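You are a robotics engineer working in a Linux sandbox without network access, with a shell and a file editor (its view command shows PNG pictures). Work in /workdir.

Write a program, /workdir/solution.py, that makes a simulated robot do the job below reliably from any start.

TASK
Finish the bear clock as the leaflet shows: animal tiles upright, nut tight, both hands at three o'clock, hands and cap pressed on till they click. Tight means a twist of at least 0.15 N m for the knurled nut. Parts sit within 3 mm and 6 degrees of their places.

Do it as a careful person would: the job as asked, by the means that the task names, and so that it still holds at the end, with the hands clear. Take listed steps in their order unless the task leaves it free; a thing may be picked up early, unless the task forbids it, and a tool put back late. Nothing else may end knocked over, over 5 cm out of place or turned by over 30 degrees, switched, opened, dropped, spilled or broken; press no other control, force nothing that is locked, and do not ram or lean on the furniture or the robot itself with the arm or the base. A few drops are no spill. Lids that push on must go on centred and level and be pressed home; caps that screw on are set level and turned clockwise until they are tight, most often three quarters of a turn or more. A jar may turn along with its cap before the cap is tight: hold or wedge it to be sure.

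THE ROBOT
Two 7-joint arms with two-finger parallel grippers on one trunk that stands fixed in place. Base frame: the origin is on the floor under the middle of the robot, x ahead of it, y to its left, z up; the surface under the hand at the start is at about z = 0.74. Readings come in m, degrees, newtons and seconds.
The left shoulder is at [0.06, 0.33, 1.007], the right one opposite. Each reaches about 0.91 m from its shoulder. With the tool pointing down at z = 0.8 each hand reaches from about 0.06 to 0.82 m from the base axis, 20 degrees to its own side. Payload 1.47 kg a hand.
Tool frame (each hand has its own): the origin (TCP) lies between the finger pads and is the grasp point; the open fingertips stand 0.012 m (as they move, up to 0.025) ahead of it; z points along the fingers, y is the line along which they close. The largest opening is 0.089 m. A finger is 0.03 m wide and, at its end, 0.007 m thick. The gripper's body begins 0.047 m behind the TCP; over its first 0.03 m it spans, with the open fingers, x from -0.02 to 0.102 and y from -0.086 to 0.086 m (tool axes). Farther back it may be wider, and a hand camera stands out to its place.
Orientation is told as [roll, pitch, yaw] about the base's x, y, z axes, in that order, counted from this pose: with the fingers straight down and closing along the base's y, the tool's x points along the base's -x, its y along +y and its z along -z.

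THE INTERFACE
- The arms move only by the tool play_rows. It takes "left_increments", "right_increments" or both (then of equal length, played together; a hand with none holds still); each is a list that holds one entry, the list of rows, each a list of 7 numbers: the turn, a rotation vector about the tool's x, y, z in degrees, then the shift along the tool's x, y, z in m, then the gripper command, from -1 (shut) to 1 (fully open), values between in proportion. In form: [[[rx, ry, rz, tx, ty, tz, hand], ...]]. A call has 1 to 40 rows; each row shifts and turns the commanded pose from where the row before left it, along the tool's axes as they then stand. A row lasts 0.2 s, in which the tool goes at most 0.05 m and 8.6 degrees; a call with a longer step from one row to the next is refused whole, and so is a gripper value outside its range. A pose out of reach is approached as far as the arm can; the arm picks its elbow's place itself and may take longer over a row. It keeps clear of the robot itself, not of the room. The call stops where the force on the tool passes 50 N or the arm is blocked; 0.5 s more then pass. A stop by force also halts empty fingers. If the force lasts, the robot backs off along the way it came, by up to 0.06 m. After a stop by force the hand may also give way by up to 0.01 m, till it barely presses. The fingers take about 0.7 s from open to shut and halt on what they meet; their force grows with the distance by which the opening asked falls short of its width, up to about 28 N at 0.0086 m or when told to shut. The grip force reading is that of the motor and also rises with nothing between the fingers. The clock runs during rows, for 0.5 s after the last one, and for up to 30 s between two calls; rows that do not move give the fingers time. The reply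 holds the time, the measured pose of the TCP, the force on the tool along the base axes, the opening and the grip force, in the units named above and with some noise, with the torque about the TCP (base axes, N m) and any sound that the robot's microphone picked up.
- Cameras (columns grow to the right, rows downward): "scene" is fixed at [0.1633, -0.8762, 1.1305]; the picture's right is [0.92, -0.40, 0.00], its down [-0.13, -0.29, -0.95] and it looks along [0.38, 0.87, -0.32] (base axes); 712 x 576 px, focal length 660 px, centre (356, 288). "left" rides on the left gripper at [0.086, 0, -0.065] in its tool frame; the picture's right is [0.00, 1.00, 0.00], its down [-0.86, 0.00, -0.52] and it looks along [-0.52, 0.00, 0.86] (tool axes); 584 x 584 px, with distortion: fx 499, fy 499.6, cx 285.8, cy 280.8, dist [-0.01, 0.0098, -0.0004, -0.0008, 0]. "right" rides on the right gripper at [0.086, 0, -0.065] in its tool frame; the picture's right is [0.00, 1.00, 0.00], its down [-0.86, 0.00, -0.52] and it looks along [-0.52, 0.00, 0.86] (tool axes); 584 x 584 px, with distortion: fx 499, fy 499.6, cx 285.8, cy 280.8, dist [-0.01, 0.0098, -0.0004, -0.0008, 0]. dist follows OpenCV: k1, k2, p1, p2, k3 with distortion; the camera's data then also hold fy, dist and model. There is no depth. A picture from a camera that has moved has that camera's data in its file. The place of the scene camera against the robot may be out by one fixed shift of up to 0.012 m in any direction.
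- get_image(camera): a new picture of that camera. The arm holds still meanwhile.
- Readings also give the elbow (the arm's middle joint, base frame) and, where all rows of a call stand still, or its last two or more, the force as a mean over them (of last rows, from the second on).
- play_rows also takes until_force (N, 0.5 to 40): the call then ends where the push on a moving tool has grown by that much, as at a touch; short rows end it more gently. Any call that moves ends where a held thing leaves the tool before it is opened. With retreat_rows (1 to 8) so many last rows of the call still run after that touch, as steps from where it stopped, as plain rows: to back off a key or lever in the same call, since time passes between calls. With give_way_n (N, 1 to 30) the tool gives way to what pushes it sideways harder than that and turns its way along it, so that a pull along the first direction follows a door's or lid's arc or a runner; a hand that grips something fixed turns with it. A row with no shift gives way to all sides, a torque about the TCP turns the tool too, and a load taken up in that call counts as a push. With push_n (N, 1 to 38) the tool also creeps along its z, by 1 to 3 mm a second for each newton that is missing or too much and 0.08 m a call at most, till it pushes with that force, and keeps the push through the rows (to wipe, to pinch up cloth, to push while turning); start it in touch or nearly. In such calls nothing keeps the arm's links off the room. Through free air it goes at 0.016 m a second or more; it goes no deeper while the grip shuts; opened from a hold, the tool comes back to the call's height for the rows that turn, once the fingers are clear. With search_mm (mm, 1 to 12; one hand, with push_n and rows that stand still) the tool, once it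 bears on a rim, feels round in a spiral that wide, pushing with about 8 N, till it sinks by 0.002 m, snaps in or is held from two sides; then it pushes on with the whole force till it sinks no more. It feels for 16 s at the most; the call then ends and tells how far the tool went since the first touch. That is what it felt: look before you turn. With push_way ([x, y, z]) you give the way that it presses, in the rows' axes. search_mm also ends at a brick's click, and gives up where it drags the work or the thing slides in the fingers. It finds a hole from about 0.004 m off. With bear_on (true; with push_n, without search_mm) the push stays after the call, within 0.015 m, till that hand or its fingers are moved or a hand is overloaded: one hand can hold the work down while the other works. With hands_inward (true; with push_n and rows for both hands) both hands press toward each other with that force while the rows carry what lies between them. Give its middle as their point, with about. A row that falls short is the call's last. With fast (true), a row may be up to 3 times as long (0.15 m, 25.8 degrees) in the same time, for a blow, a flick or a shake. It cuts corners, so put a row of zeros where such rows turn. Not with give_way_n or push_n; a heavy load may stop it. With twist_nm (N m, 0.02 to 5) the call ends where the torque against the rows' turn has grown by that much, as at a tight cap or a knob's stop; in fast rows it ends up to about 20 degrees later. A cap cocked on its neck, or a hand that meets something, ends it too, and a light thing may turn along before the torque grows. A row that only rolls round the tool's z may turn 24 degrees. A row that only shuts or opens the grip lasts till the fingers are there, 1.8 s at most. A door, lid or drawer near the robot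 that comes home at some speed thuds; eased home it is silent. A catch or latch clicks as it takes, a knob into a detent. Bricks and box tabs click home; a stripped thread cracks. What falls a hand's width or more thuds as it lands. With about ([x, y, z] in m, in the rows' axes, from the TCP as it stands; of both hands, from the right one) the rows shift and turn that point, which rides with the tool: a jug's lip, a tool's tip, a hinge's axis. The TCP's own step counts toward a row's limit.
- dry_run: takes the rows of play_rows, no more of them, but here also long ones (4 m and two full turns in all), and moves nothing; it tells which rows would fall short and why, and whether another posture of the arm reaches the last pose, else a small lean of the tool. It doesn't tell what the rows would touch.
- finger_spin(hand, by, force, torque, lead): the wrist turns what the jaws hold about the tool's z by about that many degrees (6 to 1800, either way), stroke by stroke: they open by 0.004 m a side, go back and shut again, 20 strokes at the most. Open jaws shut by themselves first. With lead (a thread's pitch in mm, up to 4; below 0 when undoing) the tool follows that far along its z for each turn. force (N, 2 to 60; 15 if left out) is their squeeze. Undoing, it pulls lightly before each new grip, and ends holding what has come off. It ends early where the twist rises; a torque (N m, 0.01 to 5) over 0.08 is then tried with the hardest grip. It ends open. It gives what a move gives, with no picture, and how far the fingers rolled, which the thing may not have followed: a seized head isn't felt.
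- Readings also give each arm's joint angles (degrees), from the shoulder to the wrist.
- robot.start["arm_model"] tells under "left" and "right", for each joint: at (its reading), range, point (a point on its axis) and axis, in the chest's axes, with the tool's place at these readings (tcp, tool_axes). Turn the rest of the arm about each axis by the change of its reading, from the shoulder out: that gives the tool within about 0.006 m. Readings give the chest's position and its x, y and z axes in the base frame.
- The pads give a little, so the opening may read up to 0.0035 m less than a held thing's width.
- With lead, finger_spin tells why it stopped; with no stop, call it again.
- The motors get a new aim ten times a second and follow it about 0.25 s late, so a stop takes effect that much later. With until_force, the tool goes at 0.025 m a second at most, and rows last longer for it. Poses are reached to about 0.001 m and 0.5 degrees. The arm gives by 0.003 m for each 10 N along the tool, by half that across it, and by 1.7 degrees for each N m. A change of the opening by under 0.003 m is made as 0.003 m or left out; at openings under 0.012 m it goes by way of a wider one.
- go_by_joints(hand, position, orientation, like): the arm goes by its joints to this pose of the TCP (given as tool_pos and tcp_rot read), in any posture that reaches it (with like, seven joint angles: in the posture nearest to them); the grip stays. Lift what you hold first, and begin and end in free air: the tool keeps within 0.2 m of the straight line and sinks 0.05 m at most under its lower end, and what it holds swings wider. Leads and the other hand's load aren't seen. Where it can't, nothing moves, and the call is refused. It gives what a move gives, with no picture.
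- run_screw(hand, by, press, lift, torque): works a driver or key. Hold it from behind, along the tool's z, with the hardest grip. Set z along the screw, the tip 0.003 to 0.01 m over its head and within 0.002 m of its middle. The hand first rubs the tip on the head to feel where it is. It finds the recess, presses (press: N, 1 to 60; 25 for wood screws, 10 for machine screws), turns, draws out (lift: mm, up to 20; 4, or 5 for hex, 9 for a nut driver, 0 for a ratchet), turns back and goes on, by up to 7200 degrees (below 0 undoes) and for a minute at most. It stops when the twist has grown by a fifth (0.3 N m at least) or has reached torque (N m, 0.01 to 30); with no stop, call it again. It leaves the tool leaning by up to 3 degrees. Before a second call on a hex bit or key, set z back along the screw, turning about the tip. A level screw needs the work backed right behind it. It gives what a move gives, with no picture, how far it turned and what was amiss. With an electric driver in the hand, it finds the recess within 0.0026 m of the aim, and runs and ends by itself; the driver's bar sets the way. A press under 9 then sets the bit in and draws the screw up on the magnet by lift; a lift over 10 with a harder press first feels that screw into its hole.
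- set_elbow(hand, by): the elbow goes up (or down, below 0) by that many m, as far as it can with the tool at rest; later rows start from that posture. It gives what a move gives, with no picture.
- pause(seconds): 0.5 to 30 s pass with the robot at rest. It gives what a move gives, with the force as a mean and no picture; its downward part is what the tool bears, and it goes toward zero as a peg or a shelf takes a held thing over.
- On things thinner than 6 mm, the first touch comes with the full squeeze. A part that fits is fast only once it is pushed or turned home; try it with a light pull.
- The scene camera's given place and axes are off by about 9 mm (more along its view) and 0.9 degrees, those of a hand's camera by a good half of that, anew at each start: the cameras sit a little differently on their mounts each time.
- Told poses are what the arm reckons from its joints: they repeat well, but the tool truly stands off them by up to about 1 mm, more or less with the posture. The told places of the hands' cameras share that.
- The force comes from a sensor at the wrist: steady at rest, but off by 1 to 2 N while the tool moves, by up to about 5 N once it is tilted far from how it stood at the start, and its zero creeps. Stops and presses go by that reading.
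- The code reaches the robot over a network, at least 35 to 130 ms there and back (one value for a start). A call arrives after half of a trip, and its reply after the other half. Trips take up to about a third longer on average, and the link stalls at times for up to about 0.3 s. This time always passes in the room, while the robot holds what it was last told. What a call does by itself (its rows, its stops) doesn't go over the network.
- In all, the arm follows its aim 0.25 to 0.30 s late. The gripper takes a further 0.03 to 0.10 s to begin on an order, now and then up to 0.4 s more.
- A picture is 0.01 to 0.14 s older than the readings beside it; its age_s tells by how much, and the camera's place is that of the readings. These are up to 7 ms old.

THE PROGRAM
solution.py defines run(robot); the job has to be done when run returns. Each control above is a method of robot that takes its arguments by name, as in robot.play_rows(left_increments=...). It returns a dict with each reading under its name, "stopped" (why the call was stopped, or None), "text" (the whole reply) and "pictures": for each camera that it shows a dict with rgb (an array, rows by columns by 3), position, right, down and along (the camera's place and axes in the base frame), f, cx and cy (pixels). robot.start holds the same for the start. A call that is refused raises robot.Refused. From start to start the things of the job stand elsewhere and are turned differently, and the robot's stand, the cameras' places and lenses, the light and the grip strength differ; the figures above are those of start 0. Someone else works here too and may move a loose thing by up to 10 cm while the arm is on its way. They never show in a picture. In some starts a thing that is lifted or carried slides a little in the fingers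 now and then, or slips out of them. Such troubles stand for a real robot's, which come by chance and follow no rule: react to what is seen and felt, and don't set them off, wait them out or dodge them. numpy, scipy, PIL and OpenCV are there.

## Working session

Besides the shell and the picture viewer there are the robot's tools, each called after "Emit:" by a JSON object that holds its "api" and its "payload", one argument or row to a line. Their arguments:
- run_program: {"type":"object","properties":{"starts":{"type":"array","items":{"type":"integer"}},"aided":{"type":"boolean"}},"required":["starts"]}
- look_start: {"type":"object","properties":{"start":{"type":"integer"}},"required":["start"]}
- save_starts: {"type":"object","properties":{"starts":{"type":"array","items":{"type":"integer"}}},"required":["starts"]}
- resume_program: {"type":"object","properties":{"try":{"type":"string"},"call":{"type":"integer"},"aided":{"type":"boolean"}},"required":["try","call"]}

Start 0 reads:
t: 0.0
left_tool_pos: [0.4316, 0.1673, 1.0709]
left_tcp_rot: [0.0, 0.0, 0.0]
left_force: [0.0, 0.0, 0.0]
left_moment: [0.0, 0.0, 0.0]
left_width: 0.0889
left_finger_force: 0.0
left_joint angles: [39.5, -14.7, -13.7, 114.7, -3.5, 79.6, -153.1]
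left_elbow: [0.0482, 0.3559, 1.303]
right_tool_pos: [0.4527, -0.2381, 1.0144]
right_tcp_rot: [-0.1, 0.0, 0.0]
right_force: [0.0, 0.0, 0.0]
right_moment: [0.0, 0.0, 0.0]
right_width: 0.0889
right_finger_force: 0.1
right_joint angles: [92.6, -40.1, -61.7, 121.7, -35.0, 81.8, -136.5]
right_elbow: [0.1139, -0.497, 1.2471]
chest position: [0.0001, 0.0, 1.007]
chest axes: [[1.0, 0.0004, 0.0], [-0.0004, 1.0, 0.0], [0.0, 0.0, 1.0]]
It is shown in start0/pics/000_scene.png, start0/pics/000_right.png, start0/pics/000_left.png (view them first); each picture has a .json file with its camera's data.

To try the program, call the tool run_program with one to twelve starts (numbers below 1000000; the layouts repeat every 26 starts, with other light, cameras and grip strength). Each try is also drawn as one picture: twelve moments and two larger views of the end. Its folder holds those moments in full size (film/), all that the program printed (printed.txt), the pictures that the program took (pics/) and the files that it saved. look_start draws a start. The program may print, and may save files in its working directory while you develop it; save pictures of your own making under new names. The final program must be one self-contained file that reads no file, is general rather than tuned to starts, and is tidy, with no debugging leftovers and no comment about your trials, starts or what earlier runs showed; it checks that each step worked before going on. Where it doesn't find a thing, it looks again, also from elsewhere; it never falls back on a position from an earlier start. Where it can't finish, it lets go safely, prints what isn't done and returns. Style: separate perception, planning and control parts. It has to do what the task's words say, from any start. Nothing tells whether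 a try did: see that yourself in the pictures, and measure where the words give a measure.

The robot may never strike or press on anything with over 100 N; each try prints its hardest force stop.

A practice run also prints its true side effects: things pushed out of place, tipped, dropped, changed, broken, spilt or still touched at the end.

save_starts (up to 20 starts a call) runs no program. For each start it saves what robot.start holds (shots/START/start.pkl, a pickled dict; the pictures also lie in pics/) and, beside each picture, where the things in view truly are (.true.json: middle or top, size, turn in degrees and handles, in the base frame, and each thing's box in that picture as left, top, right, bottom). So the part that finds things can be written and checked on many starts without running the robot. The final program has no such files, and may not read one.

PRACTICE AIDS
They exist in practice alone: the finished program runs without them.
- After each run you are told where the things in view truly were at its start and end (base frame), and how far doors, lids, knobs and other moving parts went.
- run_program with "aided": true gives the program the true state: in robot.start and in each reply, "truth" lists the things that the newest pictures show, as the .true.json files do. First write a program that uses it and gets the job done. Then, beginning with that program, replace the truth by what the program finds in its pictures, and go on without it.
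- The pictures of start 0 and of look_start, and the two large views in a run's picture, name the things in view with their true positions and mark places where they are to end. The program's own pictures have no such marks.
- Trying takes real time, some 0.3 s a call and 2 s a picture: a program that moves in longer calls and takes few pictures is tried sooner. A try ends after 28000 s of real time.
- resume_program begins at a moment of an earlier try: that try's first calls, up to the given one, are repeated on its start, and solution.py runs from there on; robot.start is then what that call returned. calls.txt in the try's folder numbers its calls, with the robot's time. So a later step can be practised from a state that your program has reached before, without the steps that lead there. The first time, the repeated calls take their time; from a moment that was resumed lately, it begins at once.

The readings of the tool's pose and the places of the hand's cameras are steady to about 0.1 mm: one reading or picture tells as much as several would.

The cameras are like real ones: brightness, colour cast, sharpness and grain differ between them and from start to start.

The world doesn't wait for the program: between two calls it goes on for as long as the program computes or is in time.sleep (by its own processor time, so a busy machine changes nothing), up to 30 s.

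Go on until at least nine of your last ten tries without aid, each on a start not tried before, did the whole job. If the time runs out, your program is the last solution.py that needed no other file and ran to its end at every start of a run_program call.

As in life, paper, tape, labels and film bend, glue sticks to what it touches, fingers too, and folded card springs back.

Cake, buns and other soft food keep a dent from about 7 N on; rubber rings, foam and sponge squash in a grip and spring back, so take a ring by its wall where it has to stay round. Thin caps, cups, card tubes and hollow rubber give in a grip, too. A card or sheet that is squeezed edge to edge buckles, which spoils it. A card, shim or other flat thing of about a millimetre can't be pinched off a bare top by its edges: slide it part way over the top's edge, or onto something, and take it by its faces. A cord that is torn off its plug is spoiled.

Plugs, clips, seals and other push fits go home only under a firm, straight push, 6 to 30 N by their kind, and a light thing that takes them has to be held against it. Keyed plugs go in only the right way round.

```bash
cd /workdir; ls -laR . | head -50; for f in start0/pics/*.json; do echo $f; cat $f; echo; done; nproc; free -g; python3 -c "import cv2,scipy,numpy;print(cv2.__version__,scipy.__version__,numpy.__version__)"; pip list 2>/dev/null
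```

```text
.:
total 16
drwxr-xr-x  4 agent agent 4096 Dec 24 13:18 .
drwxr-xr-x 22 root  root  4096 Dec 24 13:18 ..
drwxr-xr-x  2 agent agent 4096 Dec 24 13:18 pics
drwxr-xr-x  3 agent agent 4096 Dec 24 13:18 start0

./pics:
total 8
drwxr-xr-x 2 agent agent 4096 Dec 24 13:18 .
drwxr-xr-x 4 agent agent 4096 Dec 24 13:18 ..

./start0:
total 12
drwxr-xr-x 3 agent agent 4096 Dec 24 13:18 .
drwxr-xr-x 4 agent agent 4096 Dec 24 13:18 ..
drwxr-xr-x 2 agent agent 4096 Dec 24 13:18 pics

./start0/pics:
total 1488
drwxr-xr-x 2 agent agent   4096 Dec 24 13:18 .
drwxr-xr-x 3 agent agent   4096 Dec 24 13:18 ..
-rw-r--r-- 1 agent agent    274 Jan  1  1970 000_left.json
-rw-r--r-- 1 agent agent 474064 Jan  1  1970 000_left.png
-rw-r--r-- 1 agent agent    275 Jan  1  1970 000_right.json
-rw-r--r-- 1 agent agent 463739 Jan  1  1970 000_right.png
-rw-r--r-- 1 agent agent    197 Jan  1  1970 000_scene.json
-rw-r--r-- 1 agent agent 557771 Jan  1  1970 000_scene.png
start0/pics/000_left.json
{"position": [0.3456, 0.1678, 1.1352], "right": [-0.0004, 1.0, -0.0001], "down": [0.8558, 0.0004, 0.5173], "along": [0.5173, 0.0002, -0.8558], "f": 499.0, "cx": 285.8, "cy": 280.8, "fy": 499.6, "dist": [-0.01, 0.0098, -0.0004, -0.0008, 0], "model": "radial", "age_s": 0.047}
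start0/pics/000_right.json
{"position": [0.3665, -0.2373, 1.079], "right": [-0.0004, 1.0, -0.0014], "down": [0.8559, 0.0011, 0.5172], "along": [0.5172, -0.0009, -0.8559], "f": 499.0, "cx": 285.8, "cy": 280.8, "fy": 499.6, "dist": [-0.01, 0.0098, -0.0004, -0.0008, 0], "model": "radial", "age_s": 0.054}
start0/pics/000_scene.json
{"position": [0.1633, -0.8762, 1.1305], "right": [0.9182, -0.3961, 0.0], "down": [-0.1268, -0.2939, -0.9474], "along": [0.3753, 0.8699, -0.32], "f": 659.7, "cx": 356.0, "cy": 288.0, "age_s": 0.112}
2
               total        used        free      shared  buff/cache   available
Mem:               3           0           3           0           0           3
Swap:              0           0           0
4.12.0 1.16.1 2.3.5
```

View /workdir/start0/pics/000_scene.png

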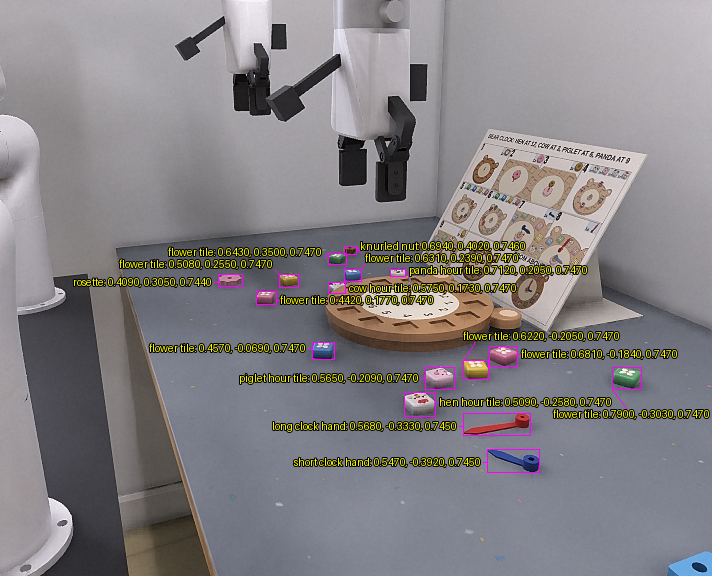

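View /workdir/start0/pics/000_right.png

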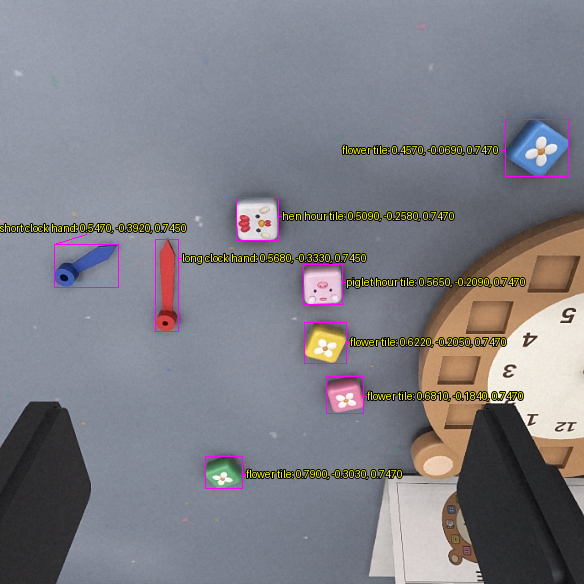

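View /workdir/start0/pics/000_left.png

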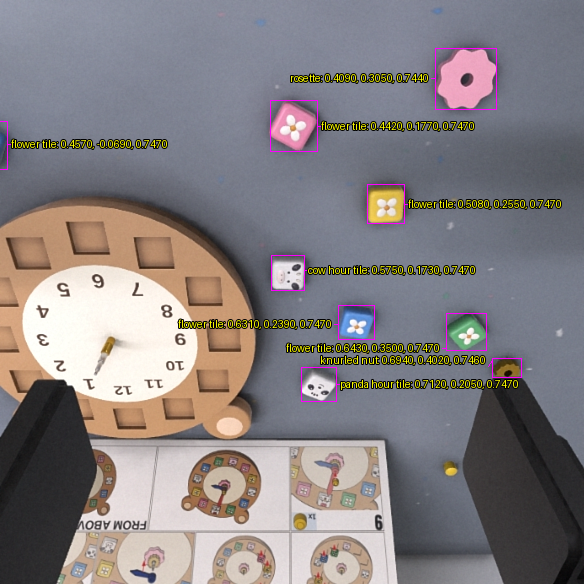

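Emit:
{"api": "save_starts", "payload": {
  "starts": [0,1,2,3,4,5,6,7,8,9,10,11,12,13,14,15,16,17,18,19]
}}

```text
shots/0: start.pkl, pics/000_scene.true.json, pics/000_right.true.json, pics/000_left.true.json
shots/1: start.pkl, pics/000_scene.true.json, pics/000_right.true.json, pics/000_left.true.json
shots/2: start.pkl, pics/000_scene.true.json, pics/000_right.true.json, pics/000_left.true.json
shots/3: start.pkl, pics/000_scene.true.json, pics/000_right.true.json, pics/000_left.true.json
shots/4: start.pkl, pics/000_scene.true.json, pics/000_right.true.json, pics/000_left.true.json
shots/5: start.pkl, pics/000_scene.true.json, pics/000_right.true.json, pics/000_left.true.json
shots/6: start.pkl, pics/000_scene.true.json, pics/000_right.true.json, pics/000_left.true.json
shots/7: start.pkl, pics/000_scene.true.json, pics/000_right.true.json, pics/000_left.true.json
shots/8: start.pkl, pics/000_scene.true.json, pics/000_right.true.json, pics/000_left.true.json
shots/9: start.pkl, pics/000_scene.true.json, pics/000_right.true.json, pics/000_left.true.json
shots/10: start.pkl, pics/000_scene.true.json, pics/000_right.true.json, pics/000_left.true.json
shots/11: start.pkl, pics/000_scene.true.json, pics/000_right.true.json, pics/000_left.true.json
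shots/12: start.pkl, pics/000_scene.true.json, pics/000_right.true.json, pics/000_left.true.json
shots/13: start.pkl, pics/000_scene.true.json, pics/000_right.true.json, pics/000_left.true.json
shots/14: start.pkl, pics/000_scene.true.json, pics/000_right.true.json, pics/000_left.true.json
shots/15: start.pkl, pics/000_scene.true.json, pics/000_right.true.json, pics/000_left.true.json
shots/16: start.pkl, pics/000_scene.true.json, pics/000_right.true.json, pics/000_left.true.json
shots/17: start.pkl, pics/000_scene.true.json, pics/000_right.true.json, pics/000_left.true.json
shots/18: start.pkl, pics/000_scene.true.json, pics/000_right.true.json, pics/000_left.true.json
shots/19: start.pkl, pics/000_scene.true.json, pics/000_right.true.json, pics/000_left.true.json
```

Emit:
{"api": "save_starts", "payload": {
  "starts": [20,21,22,23,24,25]
}}

```text
shots/20: start.pkl, pics/000_scene.true.json, pics/000_right.true.json, pics/000_left.true.json
shots/21: start.pkl, pics/000_scene.true.json, pics/000_right.true.json, pics/000_left.true.json
shots/22: start.pkl, pics/000_scene.true.json, pics/000_right.true.json, pics/000_left.true.json
shots/23: start.pkl, pics/000_scene.true.json, pics/000_right.true.json, pics/000_left.true.json
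shots/24: start.pkl, pics/000_scene.true.json, pics/000_right.true.json, pics/000_left.true.json
shots/25: start.pkl, pics/000_scene.true.json, pics/000_right.true.json, pics/000_left.true.json
```

```bash
cd /workdir; ls -R shots/0; cat shots/0/pics/000_scene.true.json; echo; cat shots/0/pics/000_left.true.json; echo; python3 -c "
import pickle
d=pickle.load(open('shots/0/start.pkl','rb'))
for k,v in d.items():
    if k=='pictures':
        for c,p in v.items(): print(c,{a:(b if a!='rgb' else b.shape) for a,b in p.items()})
    else: print(k,':',v)
"
```

```text
shots/0:
pics
start.pkl

shots/0/pics:
000_left.json
000_left.png
000_left.true.json
000_right.json
000_right.png
000_right.true.json
000_scene.json
000_scene.png
000_scene.true.json
{"time_s": 0.0, "things": [{"name": "cow hour tile", "centre": [0.575, 0.173, 0.747], "size": [0.029, 0.029, 0.014], "yaw": -2.0, "tilt": 0, "foot_top_z": [0.74, 0.754], "box": [328, 282, 345, 293]}, {"name": "flower tile", "centre": [0.457, -0.069, 0.747], "size": [0.029, 0.029, 0.014], "yaw": -120.0, "tilt": 0, "foot_top_z": [0.74, 0.754], "box": [312, 342, 334, 359]}, {"name": "flower tile", "centre": [0.442, 0.177, 0.747], "size": [0.029, 0.029, 0.014], "yaw": -118.0, "tilt": 0, "foot_top_z": [0.74, 0.754], "box": [256, 291, 276, 304]}, {"name": "hen hour tile", "centre": [0.509, -0.258, 0.747], "size": [0.029, 0.029, 0.014], "yaw": -179.0, "tilt": 0, "foot_top_z": [0.74, 0.754], "box": [404, 392, 435, 416]}, {"name": "flower tile", "centre": [0.508, 0.255, 0.747], "size": [0.029, 0.029, 0.014], "yaw": -86.0, "tilt": 0, "foot_top_z": [0.74, 0.754], "box": [279, 274, 298, 287]}, {"name": "piglet hour tile", "centre": [0.565, -0.209, 0.747], "size": [0.029, 0.029, 0.014], "yaw": -86.0, "tilt": 0, "foot_top_z": [0.74, 0.754], "box":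 [425, 367, 454, 389]}, {"name": "flower tile", "centre": [0.643, 0.35, 0.747], "size": [0.029, 0.029, 0.014], "yaw": -49.0, "tilt": 0, "foot_top_z": [0.74, 0.754], "box": [328, 253, 346, 264]}, {"name": "flower tile", "centre": [0.622, -0.205, 0.747], "size": [0.029, 0.029, 0.014], "yaw": 162.0, "tilt": 0, "foot_top_z": [0.74, 0.754], "box": [463, 360, 488, 379]}, {"name": "panda hour tile", "centre": [0.712, 0.205, 0.747], "size": [0.029, 0.029, 0.014], "yaw": -118.0, "tilt": 0, "foot_top_z": [0.74, 0.754], "box": [390, 269, 405, 276]}, {"name": "flower tile", "centre": [0.681, -0.184, 0.747], "size": [0.029, 0.029, 0.014], "yaw": -75.0, "tilt": 0, "foot_top_z": [0.74, 0.754], "box": [489, 346, 517, 366]}, {"name": "flower tile", "centre": [0.631, 0.239, 0.747], "size": [0.029, 0.029, 0.014], "yaw": -101.0, "tilt": 0, "foot_top_z": [0.74, 0.754], "box": [344, 269, 361, 281]}, {"name": "flower tile", "centre": [0.79, -0.303, 0.747], "size": [0.029, 0.029, 0.014], "yaw": -151.0, "tilt": 0, "foot_top_z": [0.74, 0.754], "box": [612, 367, 641, 389]}, {"name": "rosette", "centre": [0.409, 0.305, 0.744], "size": [0.043, 0.043, 0.009], "yaw": 23.0, "tilt": 0, "foot_top_z": [0.74, 0.749], "box": [218, 274, 242, 286]}, {"name": "knurled nut", "centre": [0.694, 0.402, 0.746], "size": [0.025, 0.025, 0.012], "yaw": -102.0, "tilt": 0, "foot_top_z": [0.74, 0.752], "box": [344, 246, 356, 254]}, {"name": "short clock hand", "centre": [0.547, -0.392, 0.745], "size": [0.058, 0.016, 0.01], "yaw": 119.0, "tilt": 0, "foot_top_z": [0.74, 0.75], "box": [487, 449, 539, 472]}, {"name": "long clock hand", "centre": [0.568, -0.333, 0.745], "size": [0.016, 0.082, 0.01], "yaw": 83.0, "tilt": 0, "foot_top_z": [0.74, 0.75], "box": [463, 413, 530, 435]}]}
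{"time_s": 0.0, "things": [{"name": "cow hour tile", "centre": [0.575, 0.173, 0.747], "size": [0.029, 0.029, 0.014], "yaw": -2.0, "tilt": 0, "foot_top_z": [0.74, 0.754], "box": [271, 255, 304, 290]}, {"name": "flower tile", "centre": [0.457, -0.069, 0.747], "size": [0.029, 0.029, 0.014], "yaw": -120.0, "tilt": 0, "foot_top_z": [0.74, 0.754], "box": [-21, 121, 7, 169]}, {"name": "flower tile", "centre": [0.442, 0.177, 0.747], "size": [0.029, 0.029, 0.014], "yaw": -118.0, "tilt": 0, "foot_top_z": [0.74, 0.754], "box": [270, 100, 317, 151]}, {"name": "hen hour tile", "centre": [0.509, -0.258, 0.747], "size": [0.029, 0.029, 0.014], "yaw": -179.0, "tilt": 0, "foot_top_z": [0.74, 0.754]}, {"name": "flower tile", "centre": [0.508, 0.255, 0.747], "size": [0.029, 0.029, 0.014], "yaw": -86.0, "tilt": 0, "foot_top_z": [0.74, 0.754], "box": [367, 184, 404, 223]}, {"name": "piglet hour tile", "centre": [0.565, -0.209, 0.747], "size": [0.029, 0.029, 0.014], "yaw": -86.0, "tilt": 0, "foot_top_z": [0.74, 0.754]}, {"name": "flower tile", "centre": [0.643, 0.35, 0.747], "size": [0.029, 0.029, 0.014], "yaw": -49.0, "tilt": 0, "foot_top_z": [0.74, 0.754], "box": [446, 313, 486, 350]}, {"name": "flower tile", "centre": [0.622, -0.205, 0.747], "size": [0.029, 0.029, 0.014], "yaw": 162.0, "tilt": 0, "foot_top_z": [0.74, 0.754]}, {"name": "panda hour tile", "centre": [0.712, 0.205, 0.747], "size": [0.029, 0.029, 0.014], "yaw": -118.0, "tilt": 0, "foot_top_z": [0.74, 0.754], "box": [301, 367, 336, 401]}, {"name": "flower tile", "centre": [0.681, -0.184, 0.747], "size": [0.029, 0.029, 0.014], "yaw": -75.0, "tilt": 0, "foot_top_z": [0.74, 0.754]}, {"name": "flower tile", "centre": [0.631, 0.239, 0.747], "size": [0.029, 0.029, 0.014], "yaw": -101.0, "tilt": 0, "foot_top_z": [0.74, 0.754], "box": [338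, 305, 374, 339]}, {"name": "flower tile", "centre": [0.79, -0.303, 0.747], "size": [0.029, 0.029, 0.014], "yaw": -151.0, "tilt": 0, "foot_top_z": [0.74, 0.754]}, {"name": "rosette", "centre": [0.409, 0.305, 0.744], "size": [0.043, 0.043, 0.009], "yaw": 23.0, "tilt": 0, "foot_top_z": [0.74, 0.749], "box": [435, 48, 496, 109]}, {"name": "knurled nut", "centre": [0.694, 0.402, 0.746], "size": [0.025, 0.025, 0.012], "yaw": -102.0, "tilt": 0, "foot_top_z": [0.74, 0.752], "box": [492, 358, 521, 377]}, {"name": "short clock hand", "centre": [0.547, -0.392, 0.745], "size": [0.058, 0.016, 0.01], "yaw": 119.0, "tilt": 0, "foot_top_z": [0.74, 0.75]}, {"name": "long clock hand", "centre": [0.568, -0.333, 0.745], "size": [0.016, 0.082, 0.01], "yaw": 83.0, "tilt": 0, "foot_top_z": [0.74, 0.75]}]}
stopped : None
text : t: 0.0
left_tool_pos: [0.4316, 0.1673, 1.0709]
left_tcp_rot: [0.0, 0.0, 0.0]
left_force: [0.0, 0.0, 0.0]
left_moment: [0.0, 0.0, 0.0]
left_width: 0.0889
left_finger_force: 0.0
left_joint angles: [39.5, -14.7, -13.7, 114.7, -3.5, 79.6, -153.1]
left_elbow: [0.0482, 0.3559, 1.303]
right_tool_pos: [0.4527, -0.2381, 1.0144]
right_tcp_rot: [-0.1, 0.0, 0.0]
right_force: [0.0, 0.0, 0.0]
right_moment: [0.0, 0.0, 0.0]
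right_width: 0.0889
right_finger_force: 0.1
right_joint angles: [92.6, -40.1, -61.7, 121.7, -35.0, 81.8, -136.5]
right_elbow: [0.1139, -0.497, 1.2471]
chest position: [0.0001, 0.0, 1.007]
chest axes: [[1.0, 0.0004, 0.0], [-0.0004, 1.0, 0.0], [0.0, 0.0, 1.0]]
t : 0.0
left_tool_pos : [0.4316, 0.1673, 1.0709]
left_tcp_rot : [0.0, 0.0, 0.0]
left_force : [0.0, 0.0, 0.0]
left_moment : [0.0, 0.0, 0.0]
left_width : 0.0889
left_finger_force : 0.0
left_joint angles : [39.5, -14.7, -13.7, 114.7, -3.5, 79.6, -153.1]
left_elbow : [0.0482, 0.3559, 1.303]
right_tool_pos : [0.4527, -0.2381, 1.0144]
right_tcp_rot : [-0.1, 0.0, 0.0]
right_force : [0.0, 0.0, 0.0]
right_moment : [0.0, 0.0, 0.0]
right_width : 0.0889
right_finger_force : 0.1
right_joint angles : [92.6, -40.1, -61.7, 121.7, -35.0, 81.8, -136.5]
right_elbow : [0.1139, -0.497, 1.2471]
chest position : [0.0001, 0.0, 1.007]
chest axes : [[1.0, 0.0004, 0.0], [-0.0004, 1.0, 0.0], [0.0, 0.0, 1.0]]
scene {'position': array([ 0.1633, -0.8762,  1.1305]), 'right': array([ 0.9182, -0.3961,  0.    ]), 'down': array([-0.1268, -0.2939, -0.9474]), 'along': array([ 0.3753,  0.8699, -0.32  ]), 'f': 659.7, 'cx': 356.0, 'cy': 288.0, 'age_s': 0.112, 'rgb': (576, 712, 3)}
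right {'position': array([ 0.3665, -0.2373,  1.079 ]), 'right': array([-4.0e-04,  1.0e+00, -1.4e-03]), 'down': array([0.8559, 0.0011, 0.5172]), 'along': array([ 0.5172, -0.0009, -0.8559]), 'f': 499.0, 'cx': 285.8, 'cy': 280.8, 'fy': 499.6, 'dist': array([-0.01  ,  0.0098, -0.0004, -0.0008,  0.    ]), 'model': 'radial', 'age_s': 0.054, 'rgb': (584, 584, 3)}
left {'position': array([0.3456, 0.1678, 1.1352]), 'right': array([-4.e-04,  1.e+00, -1.e-04]), 'down': array([8.558e-01, 4.000e-04, 5.173e-01]), 'along': array([ 5.173e-01,  2.000e-04, -8.558e-01]), 'f': 499.0, 'cx': 285.8, 'cy': 280.8, 'fy': 499.6, 'dist': array([-0.01  ,  0.0098, -0.0004, -0.0008,  0.    ]), 'model': 'radial', 'age_s': 0.047, 'rgb': (584, 584, 3)}
arm_model : {'left': {'at': [39.48, -14.71, -13.71, 114.73, -3.51, 79.58, -153.15], 'range': [[-175.0, 175.0], [-116.0, 118.0], [-175.0, 175.0], [-3.0, 181.0], [-175.0, 175.0], [-95.0, 178.0], [-175.0, 175.0]], 'point': [[0.06, 0.33, 0.0], [0.06, 0.33, 0.0], [0.0026, 0.3773, 0.2834], [0.0486, 0.3555, 0.2963], [0.3638, 0.2014, 0.3106], [0.3638, 0.2014, 0.3106], [0.4316, 0.167, 0.2136]], 'axis': [[0.0, 0.0, -1.0], [0.6358, 0.7718, 0.0], [0.1959, -0.1614, -0.9672], [0.4408, 0.8956, -0.0602], [-0.8776, 0.4441, 0.1806], [0.4515, 0.8923, 0.0], [-0.0003, 0.0001, 1.0]], 'slides': [False, False, False, False, False, False, False], 'tcp': [0.4316, 0.167, 0.0638], 'tool_axes': [[-1.0, -0.0002, -0.0003], [-0.0002, 1.0, -0.0001], [0.0003, -0.0001, -1.0]]}, 'right': {'at': [92.64, -40.1, -61.71, 121.71, -35.03, 81.84, -136.55], 'range': [[-175.0, 175.0], [-116.0, 118.0], [-175.0, 175.0], [-3.0, 181.0], [-175.0, 175.0], [-95.0, 178.0], [-175.0, 175.0]], 'point': [[0.06, -0.33, 0.0], [0.06, -0.33, 0.0], [0.0687, -0.5185, 0.2241], [0.114, -0.4974, 0.2401], [0.3972, -0.2902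, 0.2542], [0.3972, -0.2902, 0.2542], [0.4524, -0.2381, 0.1572]], 'axis': [[0.0, 0.0, 1.0], [-0.9989, -0.0461, 0.0], [0.0297, -0.6435, 0.7649], [-0.5045, 0.651, 0.5673], [0.7185, 0.6808, -0.1424], [-0.688, 0.7257, -0.0011], [0.0004, -0.0012, -1.0]], 'slides': [False, False, False, False, False, False, False], 'tcp': [0.4525, -0.2382, 0.0074], 'tool_axes': [[-1.0, -0.0003, -0.0004], [-0.0003, 1.0, -0.0012], [0.0004, -0.0012, -1.0]]}}
```

```bash
cd /workdir; mkdir -p dev out; cat > dev/mont.py <<'E'
import pickle,cv2,numpy as np,sys
def tile(ims,n):
    h=max(i.shape[0] for i in ims);w=max(i.shape[1] for i in ims)
    r=(len(ims)+n-1)//n
    o=np.zeros((r*h,n*w,3),np.uint8)
    for k,i in enumerate(ims):
        o[k//n*h:k//n*h+i.shape[0],k%n*w:k%n*w+i.shape[1]]=i
    return o
if __name__=='__main__':
    ims=[]
    for s in range(26):
        d=pickle.load(open(f'shots/{s}/start.pkl','rb'))
        im=d['pictures']['scene']['rgb'][...,::-1].copy()
        cv2.putText(im,str(s),(10,40),0,1.3,(0,0,255),3)
        ims.append(cv2.resize(im,None,fx=.6,fy=.6,interpolation=cv2.INTER_AREA))
    cv2.imwrite('out/m1.png',tile(ims[:12],4))
    cv2.imwrite('out/m2.png',tile(ims[12:],4))
E
python3 dev/mont.py
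```

```text
(no output)
```

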